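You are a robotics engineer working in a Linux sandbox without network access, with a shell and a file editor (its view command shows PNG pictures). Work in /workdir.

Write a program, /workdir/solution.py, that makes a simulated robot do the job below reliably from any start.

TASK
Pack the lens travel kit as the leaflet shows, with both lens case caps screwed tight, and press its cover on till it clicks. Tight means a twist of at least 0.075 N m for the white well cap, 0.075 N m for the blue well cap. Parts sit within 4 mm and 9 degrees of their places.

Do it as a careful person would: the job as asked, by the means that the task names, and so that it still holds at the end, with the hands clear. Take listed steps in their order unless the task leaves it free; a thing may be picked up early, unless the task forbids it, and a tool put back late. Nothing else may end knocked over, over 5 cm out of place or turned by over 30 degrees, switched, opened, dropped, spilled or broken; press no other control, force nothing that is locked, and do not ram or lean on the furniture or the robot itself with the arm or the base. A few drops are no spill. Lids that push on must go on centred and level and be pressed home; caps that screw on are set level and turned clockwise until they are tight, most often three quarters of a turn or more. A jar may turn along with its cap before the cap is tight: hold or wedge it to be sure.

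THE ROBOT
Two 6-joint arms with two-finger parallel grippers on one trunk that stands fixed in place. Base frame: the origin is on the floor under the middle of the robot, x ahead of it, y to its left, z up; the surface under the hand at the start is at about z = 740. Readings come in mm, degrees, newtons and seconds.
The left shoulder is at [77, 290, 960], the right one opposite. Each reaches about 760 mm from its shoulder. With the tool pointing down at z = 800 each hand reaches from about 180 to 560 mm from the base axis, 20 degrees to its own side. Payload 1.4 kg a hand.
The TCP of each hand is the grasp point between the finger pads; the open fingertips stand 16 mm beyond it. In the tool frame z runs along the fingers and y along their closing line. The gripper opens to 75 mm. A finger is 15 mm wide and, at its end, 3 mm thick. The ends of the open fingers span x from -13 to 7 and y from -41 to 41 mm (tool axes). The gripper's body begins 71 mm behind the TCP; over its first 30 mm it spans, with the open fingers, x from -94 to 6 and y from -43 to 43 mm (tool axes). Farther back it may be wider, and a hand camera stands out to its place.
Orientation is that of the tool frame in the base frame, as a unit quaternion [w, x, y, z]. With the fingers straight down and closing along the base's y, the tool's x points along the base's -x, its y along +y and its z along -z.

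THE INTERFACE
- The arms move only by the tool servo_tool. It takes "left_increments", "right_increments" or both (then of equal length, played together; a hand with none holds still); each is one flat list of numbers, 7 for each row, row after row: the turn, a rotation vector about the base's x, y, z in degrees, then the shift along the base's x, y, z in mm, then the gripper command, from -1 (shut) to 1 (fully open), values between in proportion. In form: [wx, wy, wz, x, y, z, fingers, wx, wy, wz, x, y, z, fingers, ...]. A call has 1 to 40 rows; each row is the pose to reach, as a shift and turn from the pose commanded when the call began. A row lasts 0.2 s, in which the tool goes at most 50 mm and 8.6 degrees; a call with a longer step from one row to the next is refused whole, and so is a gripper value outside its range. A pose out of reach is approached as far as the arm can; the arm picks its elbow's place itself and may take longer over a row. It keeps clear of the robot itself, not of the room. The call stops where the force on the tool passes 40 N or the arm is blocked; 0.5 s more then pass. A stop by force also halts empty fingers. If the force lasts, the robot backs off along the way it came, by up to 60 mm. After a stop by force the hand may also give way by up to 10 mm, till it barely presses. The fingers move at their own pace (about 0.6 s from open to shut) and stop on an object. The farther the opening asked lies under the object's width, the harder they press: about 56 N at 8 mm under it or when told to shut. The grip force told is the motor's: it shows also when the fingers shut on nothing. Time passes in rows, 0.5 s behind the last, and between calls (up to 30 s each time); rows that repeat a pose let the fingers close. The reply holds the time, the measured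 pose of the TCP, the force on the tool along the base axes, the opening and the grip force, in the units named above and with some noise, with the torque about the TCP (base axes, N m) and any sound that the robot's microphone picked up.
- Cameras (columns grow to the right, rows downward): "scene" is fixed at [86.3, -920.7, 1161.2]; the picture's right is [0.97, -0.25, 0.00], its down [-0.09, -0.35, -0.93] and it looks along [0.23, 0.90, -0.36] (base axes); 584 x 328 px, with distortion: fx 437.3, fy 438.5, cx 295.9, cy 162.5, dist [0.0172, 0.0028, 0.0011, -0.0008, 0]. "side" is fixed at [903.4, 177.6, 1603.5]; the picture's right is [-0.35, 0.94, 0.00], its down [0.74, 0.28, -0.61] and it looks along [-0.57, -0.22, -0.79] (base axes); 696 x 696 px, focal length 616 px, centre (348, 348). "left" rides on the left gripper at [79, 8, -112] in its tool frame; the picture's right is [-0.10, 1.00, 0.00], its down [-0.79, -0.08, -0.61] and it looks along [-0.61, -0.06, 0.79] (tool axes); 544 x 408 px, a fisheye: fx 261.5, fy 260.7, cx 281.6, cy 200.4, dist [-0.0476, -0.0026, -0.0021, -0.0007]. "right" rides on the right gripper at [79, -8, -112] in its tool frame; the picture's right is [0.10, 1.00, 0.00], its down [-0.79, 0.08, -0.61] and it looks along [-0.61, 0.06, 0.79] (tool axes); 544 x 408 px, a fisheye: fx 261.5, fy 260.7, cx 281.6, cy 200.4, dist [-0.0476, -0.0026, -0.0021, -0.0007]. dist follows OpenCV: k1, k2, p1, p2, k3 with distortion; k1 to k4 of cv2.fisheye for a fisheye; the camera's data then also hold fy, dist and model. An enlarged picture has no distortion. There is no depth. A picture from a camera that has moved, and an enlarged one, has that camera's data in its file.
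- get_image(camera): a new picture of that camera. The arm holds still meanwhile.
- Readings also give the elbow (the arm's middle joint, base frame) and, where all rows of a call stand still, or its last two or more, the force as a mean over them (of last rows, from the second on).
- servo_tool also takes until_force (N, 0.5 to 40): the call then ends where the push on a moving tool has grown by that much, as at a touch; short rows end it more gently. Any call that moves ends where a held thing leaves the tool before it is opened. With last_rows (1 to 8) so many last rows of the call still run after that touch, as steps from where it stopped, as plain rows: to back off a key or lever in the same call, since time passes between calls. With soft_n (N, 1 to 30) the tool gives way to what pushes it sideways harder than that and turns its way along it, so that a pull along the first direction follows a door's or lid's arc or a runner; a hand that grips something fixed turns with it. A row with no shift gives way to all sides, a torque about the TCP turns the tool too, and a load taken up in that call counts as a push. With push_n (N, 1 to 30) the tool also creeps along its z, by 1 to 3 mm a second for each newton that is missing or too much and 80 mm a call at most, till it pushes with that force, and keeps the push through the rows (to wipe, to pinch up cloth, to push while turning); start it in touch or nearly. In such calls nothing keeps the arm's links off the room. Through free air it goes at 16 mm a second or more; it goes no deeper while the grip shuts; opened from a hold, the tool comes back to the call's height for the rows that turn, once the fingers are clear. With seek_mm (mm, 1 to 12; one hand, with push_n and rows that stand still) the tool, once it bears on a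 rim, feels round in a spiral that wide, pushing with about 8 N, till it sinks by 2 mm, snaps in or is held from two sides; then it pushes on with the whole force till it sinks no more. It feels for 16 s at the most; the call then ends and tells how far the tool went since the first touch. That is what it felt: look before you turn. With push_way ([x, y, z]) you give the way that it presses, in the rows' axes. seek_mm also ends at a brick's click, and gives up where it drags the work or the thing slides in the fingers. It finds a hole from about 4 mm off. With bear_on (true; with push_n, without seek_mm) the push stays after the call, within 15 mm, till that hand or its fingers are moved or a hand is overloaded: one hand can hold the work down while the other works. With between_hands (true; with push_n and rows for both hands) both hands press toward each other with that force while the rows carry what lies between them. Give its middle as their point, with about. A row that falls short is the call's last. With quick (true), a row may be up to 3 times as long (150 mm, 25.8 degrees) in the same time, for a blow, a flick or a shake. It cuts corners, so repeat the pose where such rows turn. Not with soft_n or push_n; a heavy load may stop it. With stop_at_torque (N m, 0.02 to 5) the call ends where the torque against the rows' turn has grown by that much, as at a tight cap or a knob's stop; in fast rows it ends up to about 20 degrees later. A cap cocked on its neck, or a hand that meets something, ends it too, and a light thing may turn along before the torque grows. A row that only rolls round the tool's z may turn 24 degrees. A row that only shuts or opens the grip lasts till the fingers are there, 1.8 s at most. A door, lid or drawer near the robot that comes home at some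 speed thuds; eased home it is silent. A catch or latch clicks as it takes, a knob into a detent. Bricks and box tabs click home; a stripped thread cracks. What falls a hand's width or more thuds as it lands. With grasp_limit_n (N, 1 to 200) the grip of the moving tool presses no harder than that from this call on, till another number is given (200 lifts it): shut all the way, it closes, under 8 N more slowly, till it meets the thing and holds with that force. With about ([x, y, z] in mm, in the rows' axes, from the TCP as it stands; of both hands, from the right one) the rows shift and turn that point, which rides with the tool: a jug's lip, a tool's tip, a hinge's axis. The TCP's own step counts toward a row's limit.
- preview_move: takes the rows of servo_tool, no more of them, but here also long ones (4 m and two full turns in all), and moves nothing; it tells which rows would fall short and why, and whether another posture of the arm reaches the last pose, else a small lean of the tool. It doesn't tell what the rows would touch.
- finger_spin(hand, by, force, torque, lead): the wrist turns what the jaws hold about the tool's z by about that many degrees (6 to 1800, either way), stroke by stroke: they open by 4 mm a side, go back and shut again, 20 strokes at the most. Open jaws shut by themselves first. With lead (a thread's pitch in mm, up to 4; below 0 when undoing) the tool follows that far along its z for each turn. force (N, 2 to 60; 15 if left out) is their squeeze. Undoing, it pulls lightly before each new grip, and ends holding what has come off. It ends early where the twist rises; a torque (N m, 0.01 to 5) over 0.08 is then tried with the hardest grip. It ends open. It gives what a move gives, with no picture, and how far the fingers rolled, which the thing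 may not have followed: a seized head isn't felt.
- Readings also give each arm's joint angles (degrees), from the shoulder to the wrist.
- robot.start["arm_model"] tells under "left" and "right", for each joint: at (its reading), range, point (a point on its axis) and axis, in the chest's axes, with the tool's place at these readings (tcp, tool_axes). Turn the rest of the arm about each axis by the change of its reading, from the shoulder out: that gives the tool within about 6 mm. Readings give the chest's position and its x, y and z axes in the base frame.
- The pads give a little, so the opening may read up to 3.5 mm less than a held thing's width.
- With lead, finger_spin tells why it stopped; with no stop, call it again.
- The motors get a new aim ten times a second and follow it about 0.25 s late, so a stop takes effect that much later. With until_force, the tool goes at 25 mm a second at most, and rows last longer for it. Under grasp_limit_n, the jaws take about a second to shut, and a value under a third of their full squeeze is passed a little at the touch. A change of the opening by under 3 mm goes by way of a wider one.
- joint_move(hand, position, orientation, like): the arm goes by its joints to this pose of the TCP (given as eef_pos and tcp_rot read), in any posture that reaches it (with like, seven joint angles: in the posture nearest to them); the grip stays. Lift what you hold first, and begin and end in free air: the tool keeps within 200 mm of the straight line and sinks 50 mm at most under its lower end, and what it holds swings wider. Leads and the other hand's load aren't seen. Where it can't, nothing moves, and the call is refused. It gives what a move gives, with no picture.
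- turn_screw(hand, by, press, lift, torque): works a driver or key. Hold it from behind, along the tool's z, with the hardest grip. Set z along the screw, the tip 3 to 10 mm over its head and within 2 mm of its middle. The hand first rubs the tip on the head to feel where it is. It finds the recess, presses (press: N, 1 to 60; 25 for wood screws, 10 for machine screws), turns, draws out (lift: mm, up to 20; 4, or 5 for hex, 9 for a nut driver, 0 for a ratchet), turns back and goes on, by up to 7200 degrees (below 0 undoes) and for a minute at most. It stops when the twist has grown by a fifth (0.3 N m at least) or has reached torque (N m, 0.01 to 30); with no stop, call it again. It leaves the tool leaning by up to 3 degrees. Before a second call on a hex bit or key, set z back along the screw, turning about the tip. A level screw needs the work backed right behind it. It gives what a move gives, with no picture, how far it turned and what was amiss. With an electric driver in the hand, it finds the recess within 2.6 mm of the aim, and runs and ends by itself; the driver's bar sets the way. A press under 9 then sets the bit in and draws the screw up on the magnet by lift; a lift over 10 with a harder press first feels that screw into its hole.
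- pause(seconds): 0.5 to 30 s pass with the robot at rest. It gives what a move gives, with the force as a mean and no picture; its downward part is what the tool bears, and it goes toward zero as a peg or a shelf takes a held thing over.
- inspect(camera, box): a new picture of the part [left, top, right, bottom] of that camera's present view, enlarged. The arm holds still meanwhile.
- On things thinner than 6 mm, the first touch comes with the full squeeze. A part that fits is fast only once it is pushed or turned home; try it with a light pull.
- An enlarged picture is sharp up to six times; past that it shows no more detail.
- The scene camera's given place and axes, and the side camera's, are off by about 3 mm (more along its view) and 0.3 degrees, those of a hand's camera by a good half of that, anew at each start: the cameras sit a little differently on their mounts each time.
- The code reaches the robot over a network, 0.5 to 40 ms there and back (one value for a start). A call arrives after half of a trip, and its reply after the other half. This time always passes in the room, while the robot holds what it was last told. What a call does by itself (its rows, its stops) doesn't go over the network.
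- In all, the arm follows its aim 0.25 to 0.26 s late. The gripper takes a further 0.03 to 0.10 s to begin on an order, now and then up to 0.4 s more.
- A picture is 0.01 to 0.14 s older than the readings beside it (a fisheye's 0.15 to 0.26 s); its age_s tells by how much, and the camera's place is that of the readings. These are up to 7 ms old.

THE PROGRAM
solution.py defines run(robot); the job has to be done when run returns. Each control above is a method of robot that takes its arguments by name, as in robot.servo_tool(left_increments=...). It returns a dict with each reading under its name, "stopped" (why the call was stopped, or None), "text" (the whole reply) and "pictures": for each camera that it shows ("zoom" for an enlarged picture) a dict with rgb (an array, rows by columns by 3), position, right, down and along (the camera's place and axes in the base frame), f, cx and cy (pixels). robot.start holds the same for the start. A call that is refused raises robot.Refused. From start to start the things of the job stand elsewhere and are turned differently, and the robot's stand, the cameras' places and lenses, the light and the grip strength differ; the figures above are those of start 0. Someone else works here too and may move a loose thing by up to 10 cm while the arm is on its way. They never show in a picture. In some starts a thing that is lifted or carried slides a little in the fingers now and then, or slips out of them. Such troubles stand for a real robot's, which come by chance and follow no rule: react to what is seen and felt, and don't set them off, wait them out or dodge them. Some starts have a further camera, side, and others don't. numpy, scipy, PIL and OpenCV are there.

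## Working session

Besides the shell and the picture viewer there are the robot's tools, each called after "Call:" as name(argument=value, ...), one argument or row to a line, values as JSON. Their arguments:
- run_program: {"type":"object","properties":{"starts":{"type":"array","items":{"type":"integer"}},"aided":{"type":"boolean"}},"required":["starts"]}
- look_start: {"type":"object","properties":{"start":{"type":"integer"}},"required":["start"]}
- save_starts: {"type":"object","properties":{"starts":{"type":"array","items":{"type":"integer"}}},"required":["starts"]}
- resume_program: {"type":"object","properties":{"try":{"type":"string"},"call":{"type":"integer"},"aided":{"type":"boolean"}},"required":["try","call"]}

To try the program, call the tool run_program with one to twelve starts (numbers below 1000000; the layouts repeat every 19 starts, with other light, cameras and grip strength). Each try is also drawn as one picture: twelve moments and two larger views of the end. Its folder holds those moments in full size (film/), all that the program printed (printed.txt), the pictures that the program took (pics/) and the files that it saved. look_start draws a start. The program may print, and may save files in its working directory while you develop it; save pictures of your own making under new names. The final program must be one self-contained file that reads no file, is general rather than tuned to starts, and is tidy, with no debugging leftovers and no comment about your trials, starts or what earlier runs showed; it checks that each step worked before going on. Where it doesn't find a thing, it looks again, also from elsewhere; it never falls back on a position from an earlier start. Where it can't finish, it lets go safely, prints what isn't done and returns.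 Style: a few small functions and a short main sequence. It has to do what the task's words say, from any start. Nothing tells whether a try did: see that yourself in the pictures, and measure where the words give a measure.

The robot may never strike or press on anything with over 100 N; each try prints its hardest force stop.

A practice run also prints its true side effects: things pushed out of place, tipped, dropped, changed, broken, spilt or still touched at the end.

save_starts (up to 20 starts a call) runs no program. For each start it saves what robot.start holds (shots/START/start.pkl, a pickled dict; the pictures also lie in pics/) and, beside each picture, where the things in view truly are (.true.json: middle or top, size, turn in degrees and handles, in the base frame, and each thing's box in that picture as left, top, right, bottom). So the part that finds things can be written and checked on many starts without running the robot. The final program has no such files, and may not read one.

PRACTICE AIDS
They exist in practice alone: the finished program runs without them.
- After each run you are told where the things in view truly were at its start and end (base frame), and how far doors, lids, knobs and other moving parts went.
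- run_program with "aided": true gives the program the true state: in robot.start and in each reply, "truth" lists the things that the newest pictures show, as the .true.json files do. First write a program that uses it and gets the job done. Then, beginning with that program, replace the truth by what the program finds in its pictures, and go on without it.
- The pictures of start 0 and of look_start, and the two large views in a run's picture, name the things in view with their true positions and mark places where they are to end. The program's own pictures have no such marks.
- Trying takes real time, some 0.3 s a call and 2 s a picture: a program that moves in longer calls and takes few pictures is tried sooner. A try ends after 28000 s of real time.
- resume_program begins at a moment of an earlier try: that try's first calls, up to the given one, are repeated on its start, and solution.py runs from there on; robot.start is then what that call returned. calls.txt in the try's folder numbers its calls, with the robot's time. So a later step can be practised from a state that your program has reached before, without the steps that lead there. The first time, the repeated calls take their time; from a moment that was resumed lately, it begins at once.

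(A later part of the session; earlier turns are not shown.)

View /workdir/tmp/a.png

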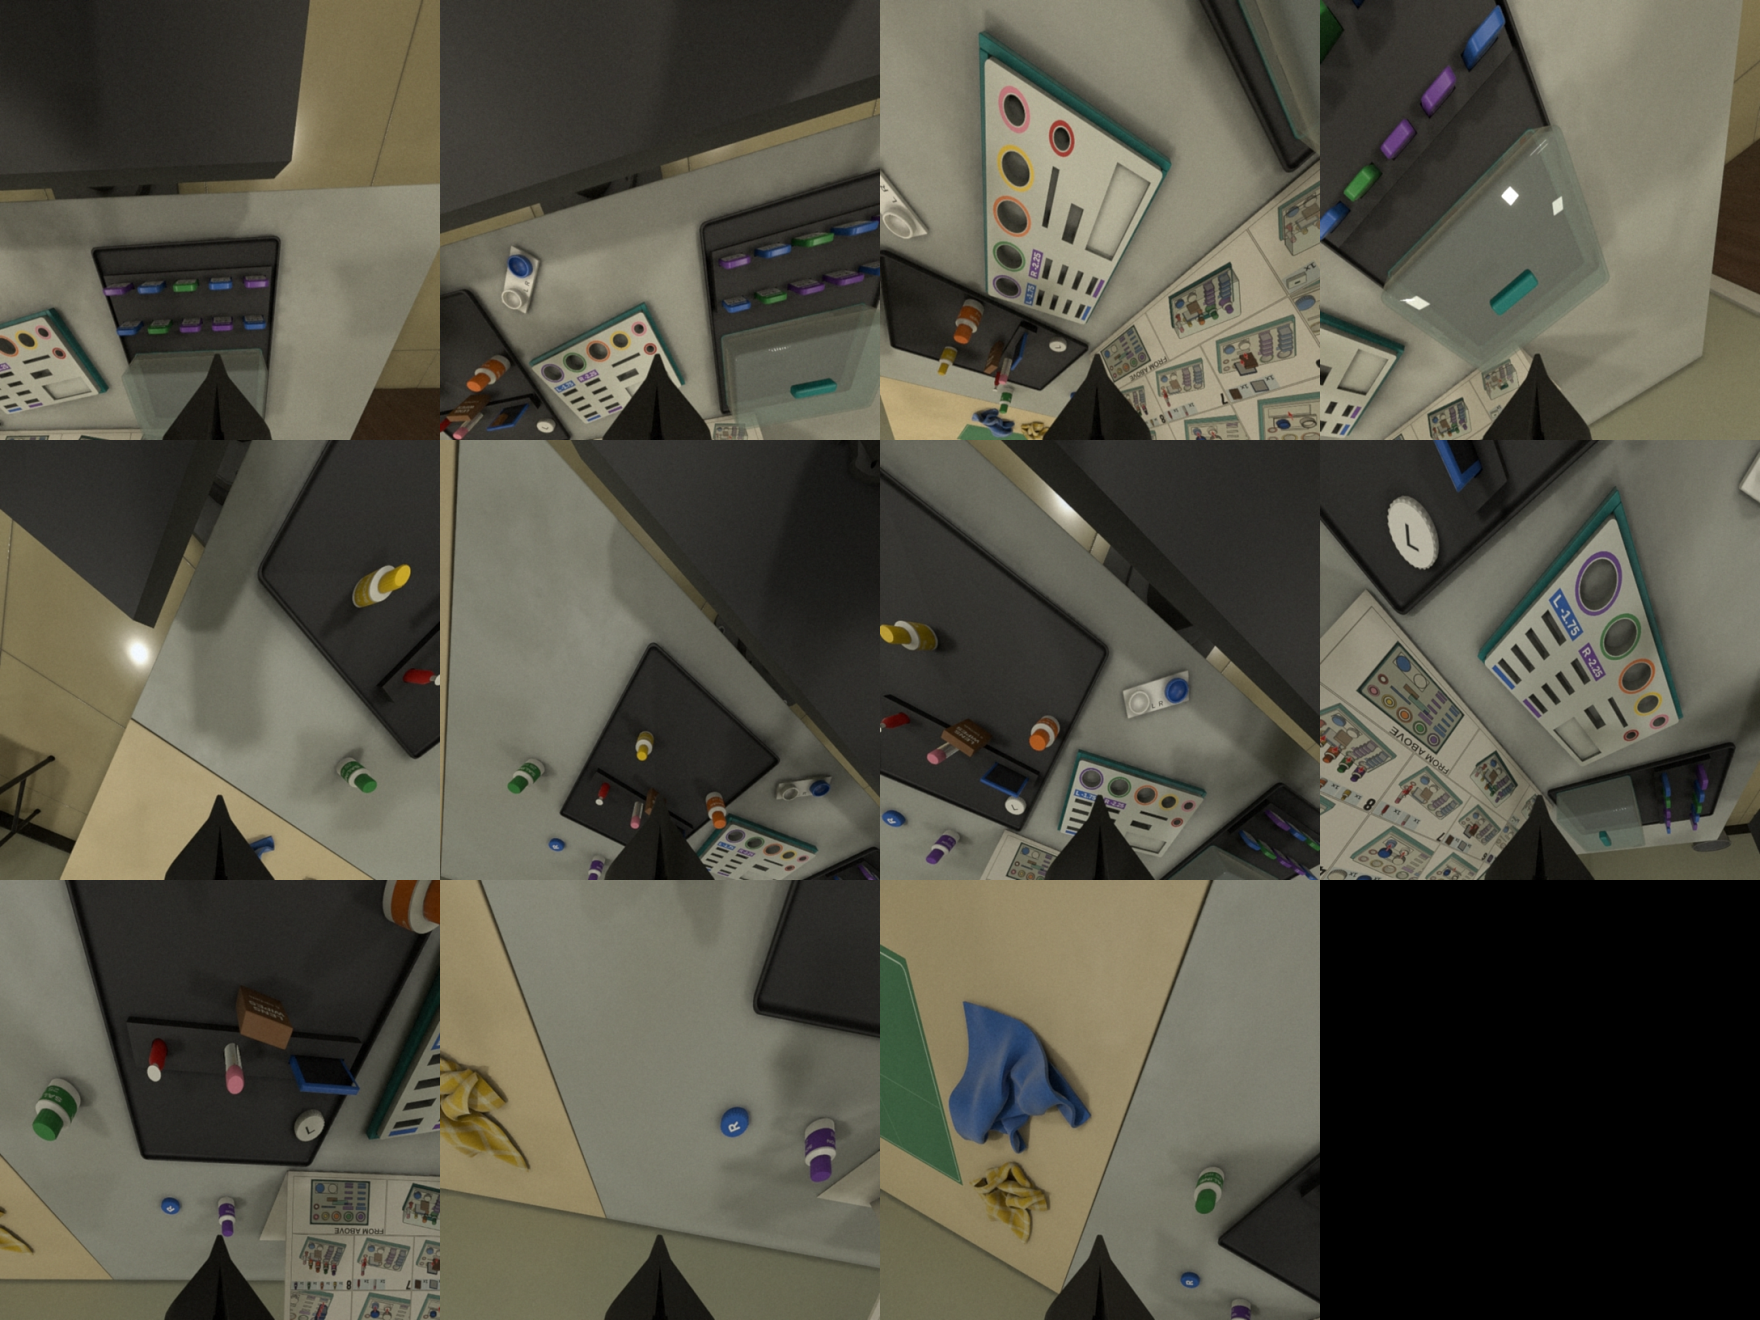

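View /workdir/start0/pics/000_side.png

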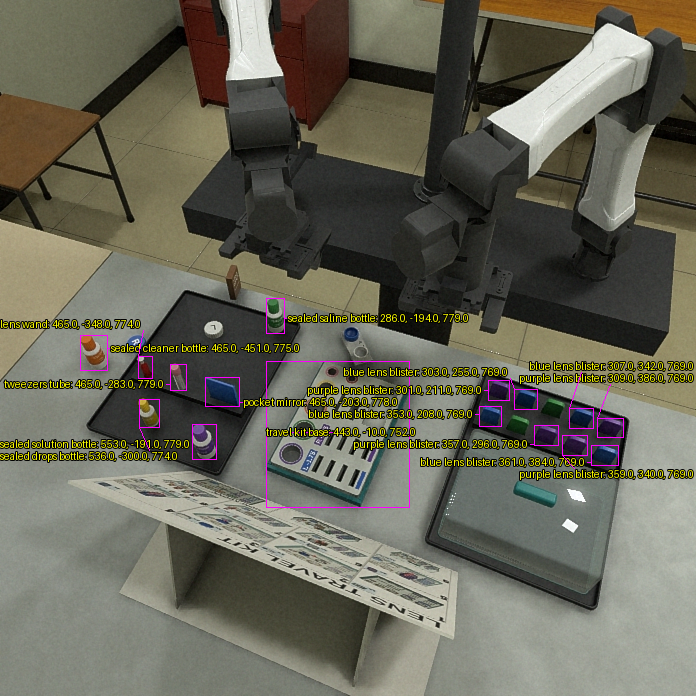

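```bash
cd /workdir && cat lst.py && python3 lst.py | cut -c1-260 && cat start0/pics/000_side.true.json | head -c 2500
```

```text
import json,glob,pickle
for s in range(19):
    st=pickle.load(open(f'shots/{s}/start.pkl','rb'))
    T={}
    for f in glob.glob(f'shots/{s}/pics/*.true.json'):
        for t in json.load(open(f))['things']:
            T[(t['name'],tuple(t['centre']))]=t
    print('==',s,list(st['pictures']),st['left_eef_pos'],st['right_eef_pos'],st['chest position'],st['pictures']['scene']['position'])
    for k,t in sorted(T.items()):
        print('  ',t['name'],t['centre'],t['size'],t['yaw'],{a:b for a,b in t.items() if a not in('name','centre','size','yaw','box','tilt','foot_top_z')} or '')
== 0 ['scene', 'right', 'left', 'side'] [310.7, 120.3, 963.1] [304.8, -137.1, 963.1] [0.0, 0.1, 960.2] [  86.3 -920.7 1161.2]
   blue lens blister [303.0, 255.0, 769.0] [28.0, 7.0, 46.0] -93.0 
   blue lens blister [307.0, 342.0, 769.0] [28.0, 7.0, 46.0] -93.0 
   blue lens blister [353.0, 208.0, 769.0] [28.0, 7.0, 46.0] -93.0 
   blue lens blister [361.0, 384.0, 769.0] [28.0, 7.0, 46.0] -93.0 
   lens wand [465.0, -348.0, 774.0] [12.0, 12.0, 57.0] -90.0 
   pocket mirror [465.0, -203.0, 778.0] [50.0, 5.0, 64.0] -90.0 
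   purple lens blister [301.0, 211.0, 769.0] [28.0, 7.0, 46.0] -93.0 
   purple lens blister [309.0, 386.0, 769.0] [28.0, 7.0, 46.0] -93.0 
   purple lens blister [357.0, 296.0, 769.0] [28.0, 7.0, 46.0] -93.0 
   purple lens blister [359.0, 340.0, 769.0] [28.0, 7.0, 46.0] -93.0 
   sealed cleaner bottle [465.0, -451.0, 775.0] [28.0, 28.0, 70.0] 105.0 
   sealed drops bottle [536.0, -300.0, 774.0] [22.0, 22.0, 60.0] -173.0 
   sealed saline bottle [286.0, -194.0, 779.0] [28.0, 28.0, 70.0] -115.0 
   sealed solution bottle [553.0, -191.0, 779.0] [28.0, 28.0, 70.0] 4.0 
   travel kit base [443.0, -10.0, 752.0] [216.0, 156.0, 24.0] 178.0 
   tweezers tube [465.0, -283.0, 779.0] [14.0, 14.0, 66.0] -90.0 
== 1 ['scene', 'right', 'left', 'side'] [270.3, 43.1, 963.0] [217.2, -506.3, 960.9] [-0.0, 0.1, 960.2] [  748.3 -1240.7  1318.1]
   blue lens blister [246.0, 241.0, 769.0] [28.0, 7.0, 46.0] -86.0 
   blue lens blister [253.0, 153.0, 769.0] [28.0, 7.0, 46.0] -86.0 
   blue lens blister [295.0, 288.0, 769.0] [28.0, 7.0, 46.0] -86.0 
   blue lens blister [308.0, 113.0, 769.0] [28.0, 7.0, 46.0] -86.0 
   lens wand [415.0, -448.0, 774.0] [12.0, 12.0, 57.0] -90.0 
   pocket mirror [415.0, -303.0, 778.0] [50.0, 5.0, 64.0] -90.0 
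   purple lens blister [243.0, 285.0, 769.0] [28.0, 7.0, 46.0] -86.0 
   purple lens blister [256.0, 109.0, 769.0] [28.0, 7.0, 46.0] -86.0 
   purple lens blister [298.0, 245.0, 769.0] [28.0, 7.0, 46.0] -86.0 
   purple lens blister [302.0, 201.0, 769.0] [28.0, 7.0, 46.0] -86.0 
   sealed cleaner bottle [444.0, -224.0, 775.0] [28.0, 28.0, 70.0] -88.0 
   sealed drops bottle [502.0, -461.0, 774.0] [22.0, 22.0, 60.0] -81.0 
   sealed saline bottle [281.0, -201.0, 775.0] [28.0, 28.0, 70.0] -108.0 
   sealed solution bottle [659.0, -378.0, 775.0] [28.0, 28.0, 70.0] 111.0 
   travel kit base [412.0, -75.0, 752.0] [216.0, 156.0, 24.0] -99.0 
   tweezers tube [415.0, -383.0, 779.0] [14.0, 14.0, 66.0] -90.0 
== 2 ['scene', 'right', 'left', 'side'] [351.2, 182.7, 962.0] [260.7, -463.0, 995.4] [0.1, 0.1, 960.0] [   17.2 -1310.2  1258.8]
   blue lens blister [352.0, 218.0, 769.0] [28.0, 7.0, 46.0] -93.0 
   blue lens blister [357.0, 305.0, 769.0] [28.0, 7.0, 46.0] -93.0 
   blue lens blister [402.0, 171.0, 769.0] [28.0, 7.0, 46.0] -93.0 
   blue lens blister [412.0, 346.0, 769.0] [28.0, 7.0, 46.0] -93.0 
   lens wand [515.0, -398.0, 774.0] [12.0, 12.0, 57.0] -90.0 
   pocket mirror [515.0, -253.0, 778.0] [50.0, 5.0, 64.0] -90.0 
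   purple lens blister [350.0, 174.0, 769.0] [28.0, 7.0, 46.0] -93.0 
   purple lens blister [360.0, 349.0, 769.0] [28.0, 7.0, 46.0] -93.0 
   purple lens blister [407.0, 259.0, 769.0] [28.0, 7.0, 46.0] -93.0 
   purple lens blister [409.0, 303.0, 769.0] [28.0, 7.0, 46.0] -93.0 
   sealed cleaner bottle [744.0, -383.0, 775.0] [28.0, 28.0, 70.0] -134.0 
   sealed drops bottle [472.0, -262.0, 774.0] [22.0, 22.0, 60.0] 147.0 
   sealed saline bottle [485.0, -544.0, 775.0] [28.0, 28.0, 70.0] -62.0 
   sealed solution bottle [685.0, -292.0, 775.0] [28.0, 28.0, 70.0] 96.0 
   travel kit base [496.0, -59.0, 752.0] [216.0, 156.0, 24.0] -81.0 
   tweezers tube [515.0, -333.0, 779.0] [14.0, 14.0, 66.0] -90.0 
== 3 ['scene', 'right', 'left', 'side'] [346.8, 188.3, 962.0] [318.8, -97.4, 962.0] [-0.1, -0.0, 959.9] [   18.8 -1246.5  1269.7]
   blue lens blister [309.0, 183.0, 769.0] [28.0, 7.0, 46.0] -90.0 
   blue lens blister [309.0, 271.0, 769.0] [28.0, 7.0, 46.0] -90.0 
   blue lens blister [361.0, 139.0, 769.0] [28.0, 7.0, 46.0] -90.0 
   blue lens blister [362.0, 315.0, 769.0] [28.0, 7.0, 46.0] -90.0 
   lens wand [465.0, -398.0, 774.0] [12.0, 12.0, 57.0] -90.0 
   pocket mirror [465.0, -253.0, 778.0] [50.0, 5.0, 64.0] -90.0 
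   purple lens blister [309.0, 139.0, 769.0] [28.0, 7.0, 46.0] -90.0 
   purple lens blister [310.0, 315.0, 769.0] [28.0, 7.0, 46.0] -90.0 
   purple lens blister [361.0, 227.0, 769.0] [28.0, 7.0, 46.0] -90.0 
   purple lens blister [361.0, 271.0, 769.0] [28.0, 7.0, 46.0] -90.0 
   sealed cleaner bottle [480.0, -459.0, 775.0] [28.0, 28.0, 70.0] -87.0 
   sealed drops bottle [548.0, -15.0, 770.0] [22.0, 22.0, 60.0] 19.0 
   sealed saline bottle [240.0, -156.0, 775.0] [28.0, 28.0, 70.0] 7.0 
   sealed solution bottle [320.0, -487.0, 775.0] [28.0, 28.0, 70.0] -58.0 
   travel kit base [404.0, -36.0, 752.0] [216.0, 156.0, 24.0] -93.0 
   tweezers tube [465.0, -333.0, 779.0] [14.0, 14.0, 66.0] -90.0 
== 4 ['scene', 'right', 'left', 'side'] [321.0, 234.4, 996.3] [281.5, -436.9, 1014.1] [0.1, -0.1, 960.0] [-213.9 1109.9 1159.9]
   blue lens blister [345.0, 405.0, 769.0] [28.0, 7.0, 46.0] -87.0 
   blue lens blister [350.0, 318.0, 769.0] [28.0, 7.0, 46.0] -87.0 
   blue lens blister [395.0, 452.0, 769.0] [28.0, 7.0, 46.0] -87.0 
   blue lens blister [404.0, 276.0, 769.0] [28.0, 7.0, 46.0] -87.0 
   lens wand [515.0, -298.0, 774.0] [12.0, 12.0, 57.0] -90.0 
   pocket mirror [515.0, -153.0, 778.0] [50.0, 5.0, 64.0] -90.0 
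   purple lens blister [343.0, 449.0, 769.0] [28.0, 7.0, 46.0] -87.0 
   purple lens blister [352.0, 274.0, 769.0] [28.0, 7.0, 46.0] -87.0 
   purple lens blister [397.0, 408.0, 769.0] [28.0, 7.0, 46.0] -87.0 
   purple lens blister [400.0, 364.0, 769.0] [28.0, 7.0, 46.0] -87.0 
   sealed cleaner bottle [391.0, -304.0, 779.0] [28.0, 28.0, 70.0] -38.0 
   sealed drops bottle [517.0, -360.0, 770.0] [22.0, 22.0, 60.0] 97.0 
   sealed saline bottle [605.0, -175.0, 779.0] [28.0, 28.0, 70.0] -105.0 
   sealed solution bottle [404.0, -55.0, 775.0] [28.0, 28.0, 70.0] 56.0 
   travel kit base [428.0, 110.0, 752.0] [216.0, 156.0, 24.0] 23.0 
   tweezers tube [515.0, -233.0, 779.0] [14.0, 14.0, 66.0] -90.0 
== 5 ['scene', 'right', 'left', 'side'] [319.0, 96.7, 963.3] [352.3, -179.0, 962.6] [-0.0, 0.0, 960.0] [  285.6 -1035.   1211.2]
   blue lens blister [248.0, 171.0, 769.0] [28.0, 7.0, 46.0] -93.0 
   blue lens blister [253.0, 259.0, 769.0] [28.0, 7.0, 46.0] -93.0 
   blue lens blister [298.0, 124.0, 769.0] [28.0, 7.0, 46.0] -93.0 
   blue lens blister [307.0, 300.0, 769.0] [28.0, 7.0, 46.0] -93.0 
   lens wand [415.0, -448.0, 774.0] [12.0, 12.0, 57.0] -90.0 
   pocket mirror [415.0, -303.0, 778.0] [50.0, 5.0, 64.0] -90.0 
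   purple lens blister [246.0, 127.0, 769.0] [28.0, 7.0, 46.0] -93.0 
   purple lens blister [255.0, 303.0, 769.0] [28.0, 7.0, 46.0] -93.0 
   purple lens blister [302.0, 212.0, 769.0] [28.0, 7.0, 46.0] -93.0 
   purple lens blister [305.0, 256.0, 769.0] [28.0, 7.0, 46.0] -93.0 
   sealed cleaner bottle [643.0, -499.0, 775.0] [28.0, 28.0, 70.0] 108.0 
   sealed drops bottle [584.0, -398.0, 770.0] [22.0, 22.0, 60.0] 73.0 
   sealed saline bottle [252.0, -192.0, 775.0] [28.0, 28.0, 70.0] 86.0 
   sealed solution bottle [232.0, -303.0, 779.0] [28.0, 28.0, 70.0] -49.0 
   travel kit base [353.0, -58.0, 752.0] [216.0, 156.0, 24.0] 6.0 
   tweezers tube [415.0, -383.0, 779.0] [14.0, 14.0, 66.0] -90.0 
== 6 ['scene', 'right', 'left', 'side'] [346.6, 190.6, 963.1] [285.5, -429.1, 961.8] [-0.2, -0.1, 960.0] [ 100.   943.8 1069.7]
   blue lens blister [311.0, 303.0, 769.0] [28.0, 7.0, 46.0] -90.0 
   blue lens blister [311.0, 391.0, 769.0] [28.0, 7.0, 46.0] -90.0 
   blue lens blister [363.0, 259.0, 769.0] [28.0, 7.0, 46.0] -90.0 
   blue lens blister [363.0, 435.0, 769.0] [28.0, 7.0, 46.0] -90.0 
   lens wand [465.0, -298.0, 774.0] [12.0, 12.0, 57.0] -90.0 
   pocket mirror [465.0, -153.0, 778.0] [50.0, 5.0, 64.0] -90.0 
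   purple lens blister [311.0, 259.0, 769.0] [28.0, 7.0, 46.0] -90.0 
   purple lens blister [311.0, 435.0, 769.0] [28.0, 7.0, 46.0] -90.0 
   purple lens blister [363.0, 347.0, 769.0] [28.0, 7.0, 46.0] -90.0 
   purple lens blister [363.0, 391.0, 769.0] [28.0, 7.0, 46.0] -90.0 
   sealed cleaner bottle [586.0, -394.0, 775.0] [28.0, 28.0, 70.0] -17.0 
   sealed drops bottle [322.0, -356.0, 770.0] [22.0, 22.0, 60.0] 57.0 
   sealed saline bottle [540.0, -181.0, 779.0] [28.0, 28.0, 70.0] -131.0 
   sealed solution bottle [432.0, -304.0, 779.0] [28.0, 28.0, 70.0] 89.0 
   travel kit base [365.0, 96.0, 752.0] [216.0, 156.0, 24.0] 167.0 
   tweezers tube [465.0, -233.0, 779.0] [14.0, 14.0, 66.0] -90.0 
== 7 ['scene', 'right', 'left', 'side'] [349.6, 389.1, 962.2] [271.5, -39.8, 962.5] [0.1, -0.0, 959.9] [-312.5 1601.2 1500.1]
   blue lens blister [291.0, 458.0, 769.0] [28.0, 7.0, 46.0] -89.0 
   blue lens blister [293.0, 370.0, 769.0] [28.0, 7.0, 46.0] -89.0 
   blue lens blister [343.0, 502.0, 769.0] [28.0, 7.0, 46.0] -89.0 
   blue lens blister [346.0, 326.0, 769.0] [28.0, 7.0, 46.0] -89.0 
   lens wand [465.0, -248.0, 774.0] [12.0, 12.0, 57.0] -90.0 
   pocket mirror [465.0, -103.0, 778.0] [50.0, 5.0, 64.0] -90.0 
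   purple lens blister [291.0, 502.0, 769.0] [28.0, 7.0, 46.0] -89.0 
   purple lens blister [294.0, 326.0, 769.0] [28.0, 7.0, 46.0] -89.0 
   purple lens blister [343.0, 458.0, 769.0] [28.0, 7.0, 46.0] -89.0 
   purple lens blister [344.0, 414.0, 769.0] [28.0, 7.0, 46.0] -89.0 
   sealed cleaner bottle [352.0, -16.0, 775.0] [28.0, 28.0, 70.0] 174.0 
   sealed drops bottle [281.0, -264.0, 774.0] [22.0, 22.0, 60.0] -46.0 
   sealed saline bottle [270.0, 39.0, 775.0] [28.0, 28.0, 70.0] 85.0 
   sealed solution bottle [413.0, -321.0, 775.0] [28.0, 28.0, 70.0] 141.0 
   travel kit base [414.0, 144.0, 752.0] [216.0, 156.0, 24.0] -107.0 
   tweezers tube [465.0, -183.0, 779.0] [14.0, 14.0, 66.0] -90.0 
== 8 ['scene', 'right', 'left', 'side'] [301.1, 143.9, 963.1] [262.5, -460.2, 961.7] [0.2, 0.0, 960.1] [ -404.2 -1005.   1438.4]
   blue lens blister [247.0, 223.0, 769.0] [28.0, 7.0, 46.0] -91.0 
   blue lens blister [248.0, 311.0, 769.0] [28.0, 7.0, 46.0] -91.0 
   blue lens blister [299.0, 179.0, 769.0] [28.0, 7.0, 46.0] -91.0 
   blue lens blister [300.0, 355.0, 769.0] [28.0, 7.0, 46.0] -91.0 
   lens wand [415.0, -398.0, 774.0] [12.0, 12.0, 57.0] -90.0 
   pocket mirror [415.0, -253.0, 778.0] [50.0, 5.0, 64.0] -90.0 
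   purple lens blister [247.0, 179.0, 769.0] [28.0, 7.0, 46.0] -91.0 
   purple lens blister [248.0, 355.0, 769.0] [28.0, 7.0, 46.0] -91.0 
   purple lens blister [299.0, 267.0, 769.0] [28.0, 7.0, 46.0] -91.0 
   purple lens blister [300.0, 311.0, 769.0] [28.0, 7.0, 46.0] -91.0 
   sealed cleaner bottle [639.0, -291.0, 775.0] [28.0, 28.0, 70.0] 151.0 
   sealed drops bottle [503.0, -118.0, 770.0] [22.0, 22.0, 60.0] 154.0 
   sealed saline bottle [189.0, -393.0, 775.0] [28.0, 28.0, 70.0] -149.0 
   sealed solution bottle [606.0, -443.0, 775.0] [28.0, 28.0, 70.0] -70.0 
   travel kit base [353.0, -40.0, 752.0] [216.0, 156.0, 24.0] 62.0 
   tweezers tube [415.0, -333.0, 779.0] [14.0, 14.0, 66.0] -90.0 
== 9 ['scene', 'right', 'left', 'side'] [309.0, 116.2, 963.7] [254.4, -475.3, 1017.0] [0.1, 0.1, 959.8] [ -44.  -885.7 1084.6]
   blue lens blister [343.0, 174.0, 769.0] [28.0, 7.0, 46.0] -92.0 
   blue lens blister [347.0, 262.0, 769.0] [28.0, 7.0, 46.0] -92.0 
   blue lens blister [394.0, 128.0, 769.0] [28.0, 7.0, 46.0] -92.0 
   blue lens blister [400.0, 304.0, 769.0] [28.0, 7.0, 46.0] -92.0 
   lens wand [515.0, -448.0, 774.0] [12.0, 12.0, 57.0] -90.0 
   pocket mirror [515.0, -303.0, 778.0] [50.0, 5.0, 64.0] -90.0 
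   purple lens blister [342.0, 130.0, 769.0] [28.0, 7.0, 46.0] -92.0 
   purple lens blister [348.0, 306.0, 769.0] [28.0, 7.0, 46.0] -92.0 
   purple lens blister [397.0, 216.0, 769.0] [28.0, 7.0, 46.0] -92.0 
   purple lens blister [398.0, 260.0, 769.0] [28.0, 7.0, 46.0] -92.0 
   sealed cleaner bottle [738.0, -477.0, 775.0] [28.0, 28.0, 70.0] 109.0 
   sealed drops bottle [488.0, -203.0, 770.0] [22.0, 22.0, 60.0] 101.0 
   sealed saline bottle [312.0, -20.0, 775.0] [28.0, 28.0, 70.0] 87.0 
   sealed solution bottle [594.0, -522.0, 775.0] [28.0, 28.0, 70.0] 53.0 
   travel kit base [473.0, -55.0, 752.0] [216.0, 156.0, 24.0] -169.0 
   tweezers tube [515.0, -383.0, 779.0] [14.0, 14.0, 66.0] -90.0 
== 10 ['scene', 'right', 'left', 'side'] [312.7, 116.0, 962.6] [270.4, -453.3, 1019.2] [-0.2, 0.1, 959.9] [ 175.   782.9 1261.2]
   blue lens blister [405.0, 257.0, 769.0] [28.0, 7.0, 46.0] -91.0 
   blue lens blister [406.0, 345.0, 769.0] [28.0, 7.0, 46.0] -91.0 
   blue lens blister [457.0, 212.0, 769.0] [28.0, 7.0, 46.0] -91.0 
   blue lens blister [459.0, 388.0, 769.0] [28.0, 7.0, 46.0] -91.0 
   lens wand [565.0, -348.0, 774.0] [12.0, 12.0, 57.0] -90.0 
   pocket mirror [565.0, -203.0, 778.0] [50.0, 5.0, 64.0] -90.0 
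   purple lens blister [405.0, 213.0, 769.0] [28.0, 7.0, 46.0] -91.0 
   purple lens blister [407.0, 389.0, 769.0] [28.0, 7.0, 46.0] -91.0 
   purple lens blister [458.0, 300.0, 769.0] [28.0, 7.0, 46.0] -91.0 
   purple lens blister [458.0, 344.0, 769.0] [28.0, 7.0, 46.0] -91.0 
   sealed cleaner bottle [810.0, -287.0, 775.0] [28.0, 28.0, 70.0] 73.0 
   sealed drops bottle [470.0, -353.0, 774.0] [22.0, 22.0, 60.0] 83.0 
   sealed saline bottle [400.0, -461.0, 775.0] [28.0, 28.0, 70.0] 124.0 
   sealed solution bottle [388.0, -327.0, 779.0] [28.0, 28.0, 70.0] -70.0 
   travel kit base [540.0, 28.0, 752.0] [216.0, 156.0, 24.0] -97.0 
   tweezers tube [565.0, -283.0, 779.0] [14.0, 14.0, 66.0] -90.0 
== 11 ['scene', 'right', 'left', 'side'] [345.8, 195.0, 962.6] [286.9, -428.6, 1020.8] [0.2, 0.0, 960.0] [  41.7 -778.8 1281.6]
   blue lens blister [256.0, 380.0, 769.0] [28.0, 7.0, 46.0] -89.0 
   blue lens blister [258.0, 293.0, 769.0] [28.0, 7.0, 46.0] -89.0 
   blue lens blister [307.0, 426.0, 769.0] [28.0, 7.0, 46.0] -89.0 
   blue lens blister [311.0, 250.0, 769.0] [28.0, 7.0, 46.0] -89.0 
   lens wand [415.0, -298.0, 774.0] [12.0, 12.0, 57.0] -90.0 
   pocket mirror [415.0, -153.0, 778.0] [50.0, 5.0, 64.0] -90.0 
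   purple lens blister [255.0, 424.0, 769.0] [28.0, 7.0, 46.0] -89.0 
   purple lens blister [259.0, 249.0, 769.0] [28.0, 7.0, 46.0] -89.0 
   purple lens blister [308.0, 382.0, 769.0] [28.0, 7.0, 46.0] -89.0 
   purple lens blister [309.0, 338.0, 769.0] [28.0, 7.0, 46.0] -89.0 
   sealed cleaner bottle [329.0, -131.0, 779.0] [28.0, 28.0, 70.0] 26.0 
   sealed drops bottle [313.0, -286.0, 774.0] [22.0, 22.0, 60.0] 44.0 
   sealed saline bottle [464.0, -409.0, 775.0] [28.0, 28.0, 70.0] -164.0 
   sealed solution bottle [623.0, -217.0, 775.0] [28.0, 28.0, 70.0] -49.0 
   travel kit base [388.0, 41.0, 752.0] [216.0, 156.0, 24.0] 103.0 
   tweezers tube [415.0, -233.0, 779.0] [14.0, 14.0, 66.0] -90.0 
== 12 ['scene', 'right', 'left', 'side'] [348.2, 186.1, 963.1] [265.2, -463.2, 994.9] [0.0, -0.1, 960.0] [ -247.8 -1153.5  1318. ]
   blue lens blister [400.0, 296.0, 769.0] [28.0, 7.0, 46.0] -86.0 
   blue lens blister [405.0, 208.0, 769.0] [28.0, 7.0, 46.0] -86.0 
   blue lens blister [449.0, 343.0, 769.0] [28.0, 7.0, 46.0] -86.0 
   blue lens blister [460.0, 167.0, 769.0] [28.0, 7.0, 46.0] -86.0 
   lens wand [565.0, -398.0, 774.0] [12.0, 12.0, 57.0] -90.0 
   pocket mirror [565.0, -253.0, 778.0] [50.0, 5.0, 64.0] -90.0 
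   purple lens blister [397.0, 340.0, 769.0] [28.0, 7.0, 46.0] -86.0 
   purple lens blister [408.0, 164.0, 769.0] [28.0, 7.0, 46.0] -86.0 
   purple lens blister [451.0, 299.0, 769.0] [28.0, 7.0, 46.0] -86.0 
   purple lens blister [454.0, 255.0, 769.0] [28.0, 7.0, 46.0] -86.0 
   sealed cleaner bottle [467.0, -362.0, 779.0] [28.0, 28.0, 70.0] 41.0 
   sealed drops bottle [635.0, -189.0, 770.0] [22.0, 22.0, 60.0] -80.0 
   sealed saline bottle [666.0, -309.0, 779.0] [28.0, 28.0, 70.0] -163.0 
   sealed solution bottle [483.0, -257.0, 779.0] [28.0, 28.0, 70.0] 41.0 
   travel kit base [526.0, -25.0, 752.0] [216.0, 156.0, 24.0] -119.0 
   tweezers tube [565.0, -333.0, 779.0] [14.0, 14.0, 66.0] -90.0 
== 13 ['scene', 'right', 'left', 'side'] [304.0, 141.6, 963.0] [271.0, -457.0, 1002.5] [0.1, 0.1, 960.0] [ 143.2 1139.2 1152.8]
   blue lens blister [411.0, 203.0, 769.0] [28.0, 7.0, 46.0] -90.0 
   blue lens blister [411.0, 291.0, 769.0] [28.0, 7.0, 46.0] -90.0 
   blue lens blister [463.0, 159.0, 769.0] [28.0, 7.0, 46.0] -90.0 
   blue lens blister [463.0, 335.0, 769.0] [28.0, 7.0, 46.0] -90.0 
   lens wand [541.0, -416.0, 774.0] [12.0, 12.0, 57.0] -88.0 
   pocket mirror [536.0, -271.0, 778.0] [50.0, 5.0, 64.0] -88.0 
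   purple lens blister [411.0, 159.0, 769.0] [28.0, 7.0, 46.0] -90.0 
   purple lens blister [411.0, 335.0, 769.0] [28.0, 7.0, 46.0] -90.0 
   purple lens blister [463.0, 247.0, 769.0] [28.0, 7.0, 46.0] -90.0 
   purple lens blister [463.0, 291.0, 769.0] [28.0, 7.0, 46.0] -90.0 
   sealed cleaner bottle [728.0, -350.0, 775.0] [28.0, 28.0, 70.0] 53.0 
   sealed drops bottle [430.0, -154.0, 770.0] [22.0, 22.0, 60.0] -66.0 
   sealed saline bottle [422.0, -341.0, 779.0] [28.0, 28.0, 70.0] -55.0 
   sealed solution bottle [601.0, -317.0, 779.0] [28.0, 28.0, 70.0] 38.0 
   travel kit base [540.0, -18.0, 752.0] [216.0, 156.0, 24.0] 168.0 
   tweezers tube [538.0, -351.0, 779.0] [14.0, 14.0, 66.0] -88.0 
== 14 ['scene', 'right', 'left', 'side'] [322.6, 288.0, 1023.5] [299.6, -396.2, 983.9] [0.1, -0.1, 960.0] [-231.5 -992.7 1379.5]
   blue lens blister [250.0, 431.0, 769.0] [28.0, 7.0, 46.0] -86.0 
   blue lens blister [255.0, 344.0, 769.0] [28.0, 7.0, 46.0] -86.0 
   blue lens blister [299.0, 479.0, 769.0] [28.0, 7.0, 46.0] -86.0 
   blue lens blister [310.0, 303.0, 769.0] [28.0, 7.0, 46.0] -86.0 
   lens wand [415.0, -248.0, 774.0] [12.0, 12.0, 57.0] -90.0 
   pocket mirror [415.0, -103.0, 778.0] [50.0, 5.0, 64.0] -90.0 
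   purple lens blister [247.0, 475.0, 769.0] [28.0, 7.0, 46.0] -86.0 
   purple lens blister [258.0, 300.0, 769.0] [28.0, 7.0, 46.0] -86.0 
   purple lens blister [302.0, 435.0, 769.0] [28.0, 7.0, 46.0] -86.0 
   purple lens blister [304.0, 391.0, 769.0] [28.0, 7.0, 46.0] -86.0 
   sealed cleaner bottle [313.0, -220.0, 779.0] [28.0, 28.0, 70.0] 113.0 
   sealed drops bottle [480.0, -70.0, 774.0] [22.0, 22.0, 60.0] -13.0 
   sealed saline bottle [473.0, 35.0, 775.0] [28.0, 28.0, 70.0] -32.0 
   sealed solution bottle [518.0, -359.0, 775.0] [28.0, 28.0, 70.0] 18.0 
   travel kit base [317.0, 102.0, 752.0] [216.0, 156.0, 24.0] -68.0 
   tweezers tube [415.0, -183.0, 779.0] [14.0, 14.0, 66.0] -90.0 
== 15 ['scene', 'right', 'left', 'side'] [317.0, 115.0, 962.2] [288.9, -167.5, 1013.2] [0.1, 0.1, 960.2] [ 199.1 -991.5 1278.3]
   blue lens blister [249.0, 164.0, 769.0] [28.0, 7.0, 46.0] -91.0 
   blue lens blister [251.0, 252.0, 769.0] [28.0, 7.0, 46.0] -91.0 
   blue lens blister [300.0, 119.0, 769.0] [28.0, 7.0, 46.0] -91.0 
   blue lens blister [303.0, 295.0, 769.0] [28.0, 7.0, 46.0] -91.0 
   lens wand [402.0, -426.0, 774.0] [12.0, 12.0, 57.0] -86.0 
   pocket mirror [393.0, -281.0, 778.0] [50.0, 5.0, 64.0] -86.0 
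   purple lens blister [248.0, 120.0, 769.0] [28.0, 7.0, 46.0] -91.0 
   purple lens blister [251.0, 296.0, 769.0] [28.0, 7.0, 46.0] -91.0 
   purple lens blister [302.0, 207.0, 769.0] [28.0, 7.0, 46.0] -91.0 
   purple lens blister [303.0, 251.0, 769.0] [28.0, 7.0, 46.0] -91.0 
   sealed cleaner bottle [277.0, -565.0, 775.0] [28.0, 28.0, 70.0] -166.0 
   sealed drops bottle [654.0, -344.0, 770.0] [22.0, 22.0, 60.0] -50.0 
   sealed saline bottle [490.0, -155.0, 775.0] [28.0, 28.0, 70.0] -105.0 
   sealed solution bottle [446.0, -560.0, 775.0] [28.0, 28.0, 70.0] 126.0 
   travel kit base [377.0, -69.0, 752.0] [216.0, 156.0, 24.0] -90.0 
   tweezers tube [398.0, -361.0, 779.0] [14.0, 14.0, 66.0] -86.0 
== 16 ['scene', 'right', 'left', 'side'] [341.1, 255.4, 997.1] [294.6, -409.9, 982.9] [0.1, -0.1, 960.0] [ 825.1  759.5 1170. ]
   blue lens blister [255.0, 395.0, 769.0] [28.0, 7.0, 46.0] -89.0 
   blue lens blister [257.0, 307.0, 769.0] [28.0, 7.0, 46.0] -89.0 
   blue lens blister [306.0, 440.0, 769.0] [28.0, 7.0, 46.0] -89.0 
   blue lens blister [310.0, 264.0, 769.0] [28.0, 7.0, 46.0] -89.0 
   lens wand [415.0, -298.0, 774.0] [12.0, 12.0, 57.0] -90.0 
   pocket mirror [415.0, -153.0, 778.0] [50.0, 5.0, 64.0] -90.0 
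   purple lens blister [254.0, 439.0, 769.0] [28.0, 7.0, 46.0] -89.0 
   purple lens blister [258.0, 263.0, 769.0] [28.0, 7.0, 46.0] -89.0 
   purple lens blister [307.0, 396.0, 769.0] [28.0, 7.0, 46.0] -89.0 
   purple lens blister [308.0, 352.0, 769.0] [28.0, 7.0, 46.0] -89.0 
   sealed cleaner bottle [456.0, -296.0, 779.0] [28.0, 28.0, 70.0] 83.0 
   sealed drops bottle [437.0, -397.0, 770.0] [22.0, 22.0, 60.0] 148.0 
   sealed saline bottle [500.0, -172.0, 779.0] [28.0, 28.0, 70.0] 98.0 
   sealed solution bottle [492.0, -17.0, 775.0] [28.0, 28.0, 70.0] -10.0 
   travel kit base [313.0, 69.0, 752.0] [216.0, 156.0, 24.0] -70.0 
   tweezers tube [415.0, -233.0, 779.0] [14.0, 14.0, 66.0] -90.0 
== 17 ['scene', 'right', 'left', 'side'] [292.8, 162.6, 1017.4] [306.2, -136.5, 961.8] [0.1, 0.1, 959.8] [   7.6 -776.2 1144.4]
   blue lens blister [393.0, 324.0, 769.0] [28.0, 7.0, 46.0] -88.0 
   blue lens blister [396.0, 236.0, 769.0] [28.0, 7.0, 46.0] -88.0 
   blue lens blister [444.0, 369.0, 769.0] [28.0, 7.0, 46.0] -88.0 
   blue lens blister [449.0, 194.0, 769.0] [28.0, 7.0, 46.0] -88.0 
   lens wand [562.0, -334.0, 774.0] [12.0, 12.0, 57.0] -90.0 
   pocket mirror [561.0, -189.0, 778.0] [50.0, 5.0, 64.0] -90.0 
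   purple lens blister [392.0, 368.0, 769.0] [28.0, 7.0, 46.0] -88.0 
   purple lens blister [397.0, 192.0, 769.0] [28.0, 7.0, 46.0] -88.0 
   purple lens blister [445.0, 325.0, 769.0] [28.0, 7.0, 46.0] -88.0 
   purple lens blister [447.0, 281.0, 769.0] [28.0, 7.0, 46.0] -88.0 
   sealed cleaner bottle [509.0, -242.0, 779.0] [28.0, 28.0, 70.0] 118.0 
   sealed drops bottle [425.0, -227.0, 774.0] [22.0, 22.0, 60.0] -21.0 
   sealed saline bottle [821.0, -241.0, 775.0] [28.0, 28.0, 70.0] 106.0 
   sealed solution bottle [417.0, -353.0, 779.0] [28.0, 28.0, 70.0] 167.0 
   travel kit base [550.0, 24.0, 752.0] [216.0, 156.0, 24.0] -99.0 
   tweezers tube [562.0, -269.0, 779.0] [14.0, 14.0, 66.0] -90.0 
== 18 ['scene', 'right', 'left', 'side'] [353.5, 175.8, 963.0] [255.6, -468.0, 1002.8] [-0.0, -0.0, 960.1] [ 689.8 -875.4 1302.7]
   blue lens blister [292.0, 221.0, 769.0] [28.0, 7.0, 46.0] -90.0 
   blue lens blister [292.0, 309.0, 769.0] [28.0, 7.0, 46.0] -90.0 
   blue lens blister [344.0, 177.0, 769.0] [28.0, 7.0, 46.0] -90.0 
   blue lens blister [344.0, 353.0, 769.0] [28.0, 7.0, 46.0] -90.0 
   lens wand [465.0, -398.0, 774.0] [12.0, 12.0, 57.0] -90.0 
   pocket mirror [465.0, -253.0, 778.0] [50.0, 5.0, 64.0] -90.0 
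   purple lens blister [292.0, 177.0, 769.0] [28.0, 7.0, 46.0] -90.0 
   purple lens blister [292.0, 353.0, 769.0] [28.0, 7.0, 46.0] -90.0 
   purple lens blister [344.0, 265.0, 769.0] [28.0, 7.0, 46.0] -90.0 
   purple lens blister [344.0, 309.0, 769.0] [28.0, 7.0, 46.0] -90.0 
   sealed cleaner bottle [516.0, -363.0, 779.0] [28.0, 28.0, 70.0] -76.0 
   sealed drops bottle [540.0, -499.0, 770.0] [22.0, 22.0, 60.0] -69.0 
   sealed saline bottle [647.0, -322.0, 775.0] [28.0, 28.0, 70.0] -53.0 
   sealed solution bottle [298.0, -376.0, 779.0] [28.0, 28.0, 70.0] -168.0 
   travel kit base [444.0, -22.0, 752.0] [216.0, 156.0, 24.0] 82.0 
   tweezers tube [465.0, -333.0, 779.0] [14.0, 14.0, 66.0] -90.0 cat: start0/pics/000_side.true.json: No such file or directory
```

```bash
cd /workdir && cat a1.py a2.py && df -h . | tail -1 && du -sh runs && ls runs/009_start2 runs/009_start2/pics | head -30 && head -5 runs/009_start2/calls.txt | cut -c1-200
```

```text
from dv import *
exec(open('lib0.py').read()); exec(open('vis0.py').read())
D={}
E=[];W=[]
for st in (0,3,6):
    L=pickle.load(open(f'runs/005_start{st}/log.pkl','rb'))
    t=[t for t in truth(st) if 'base' in t['name']][0]
    K=pose(rot([0,0,t['yaw']]),[*t['centre'][:2],764])
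    for i,(s,T,r,p) in enumerate(L):
        t0=time.time()
        m,S=kit_coarse(p,inv(cam_pose(p))@K)
        S,inf=kit_fit(p,S)
        Rd=read_pose(r,s); M=inv(Rd)@cam_pose(p)
        Tt=K@inv(S)@inv(M)
        D.setdefault((st,s),[]).append((T,r,cam_pose(p),S,inf['n'],inf['sig'],K))
        if inf['sig']<.3:E.append(inf['e']);W.append(inf['w'])
        if i%6==0:print(st,s[0],'%.2f'%m,inf['n'],'%.2f %.2f'%(inf['sig'],inf['bias']),ik(s,Rd).round(0),'cmd',(Rd[:3,3]-T[:3,3]).round(1),'err',(Tt[:3,3]-Rd[:3,3]).round(1),rotvec(Tt[:3,:3]@Rd[:3,:3].T).round(1))
pickle.dump(D,open('tmp/cal.pkl','wb'))
E=np.array(E);W=np.array(W);e=(E*W).sum(0)/W.sum(0)
for i in range(KI.max()+1):
    m=KI==i; print(i,np.linalg.lstsq(np.c_[KN[m,:2],KN[m,:2]**2],e[m])[0])
from dv import *
exec(open('lib0.py').read())
D=pickle.load(open('tmp/cal.pkl','rb'))
def jac(s,q):
    T=fk(s,q);J=[]
    for i in range(6):
        d=np.zeros(6);d[i]=.01;U=fk(s,q+d);J.append(np.r_[rotvec(U[:3,:3]@T[:3,:3].T),U[:3,3]-T[:3,3]]/.01)
    return np.array(J).T
def skew(v): return np.array([[0,-v[2],v[1]],[v[2],0,-v[0]],[-v[1],v[0],0]])
def cols(s,T,q,sg,which):
    J=jac(s,q);R=T[:3,:3];Z=np.zeros((3,3));out=[]
    a1,a2,a3=np.radians([q[1],q[1]+q[2]-BEND,q[1]+q[2]+q[3]])
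    if 'j' in which: out.append(J)
    if 'b' in which: out.append(np.block([[np.eye(3),Z],[-skew(T[:3,3]-[60,300*SIDE[s],960])*np.pi/180,np.eye(3)]]))
    if 'B' in which: out.append(np.block([[Z],[np.eye(3)]]))
    if 't' in which: out.append(np.block([[R,Z],[Z,R]]))
    if 'g' in which:
        t3=-J[5,3]/4; t2=t3+np.sin(a2)*1.6; t1=t2+np.sin(a1)*2.4
        out.append(np.c_[J[:,1]*t1,J[:,2]*t2,J[:,3]*t3,J[:,4]*-J[5,4]/4])
    if 'l' in which:
        u=np.array([np.cos(np.radians(q[0])),np.sin(np.radians(q[0])),0])
        out.append(np.array([np.r_[0,0,0,u*np.sin(a)+np.array([0,0,1])*np.cos(a)] for a in(a1,a2,np.pi/2)]+[np.r_[0,0,0,-u[1],u[0],0]]).T)
    if 's' in which: out.append(J*(q-[0,30,85,50,0,0])/50)
    if 'k' in which: out.append(J*sg)
    return np.hstack(out)
for which in ['jB','jBt','jbt','jbtg','jbtgl','jbtgk','jbtgs','jbtglks']:
  print(which)
  for (st,s),L in D.items():
    A=[];b=[]
    Ms=np.array([inv(read_pose(r,s))@C for T,r,C,*_ in L]); M=pose(Rot.from_matrix(Ms[:,:3,:3]).mean().as_matrix(),Ms[:,:3,3].mean(0))
    if which=='jB':print(M[:3,3],rotvec(M[:3,:3]),M[:3,:3].round(4).tolist())
    qp=None
    for T,r,C,S,n,sig,K in L:
        Rd=C@inv(M);Tt=K@inv(S)@inv(M);q=ik(s,Rd)
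        sg=np.zeros(6) if qp is None else np.sign(q-qp);qp=q
        if n<450:continue
        A.append(cols(s,Rd,q,sg,which));b.append(np.r_[rotvec(Tt[:3,:3]@Rd[:3,:3].T),Tt[:3,3]-Rd[:3,3]])
    A=np.array(A);b=np.array(b);w=np.array([4,4,4,1,1,1.])
    Aw=(A*w[:,None]).reshape(-1,A.shape[2]);bw=(b*w).ravel()
    x=np.linalg.solve(Aw.T@Aw+1e-2*np.eye(Aw.shape[1]),Aw.T@bw)
    print(' ',st,s[0],(b-A@x).std(0),x if which in('jBt','jbtg','jbtgk') else '')
/dev/vda        252G  2.1G   80G   3% /
582M	runs
runs/009_start2:
calls.txt
film
film.png
log.pkl
pics
printed.txt
solution.py

runs/009_start2/pics:
000_left.json
000_left.png
000_right.json
000_right.png
000_scene.json
000_scene.png
000_side.json
000_side.png
006_zoom.json
006_zoom.png
007_zoom.json
007_zoom.png
010_zoom.json
010_zoom.png
011_zoom.json
011_zoom.png
015_zoom.json
015_zoom.png
016_zoom.json
016_zoom.png
1 2.2 s servo_tool
2 3.3 s servo_tool
3 4.0 s servo_tool
4 5.0 s pause
5 5.0 s inspect
```

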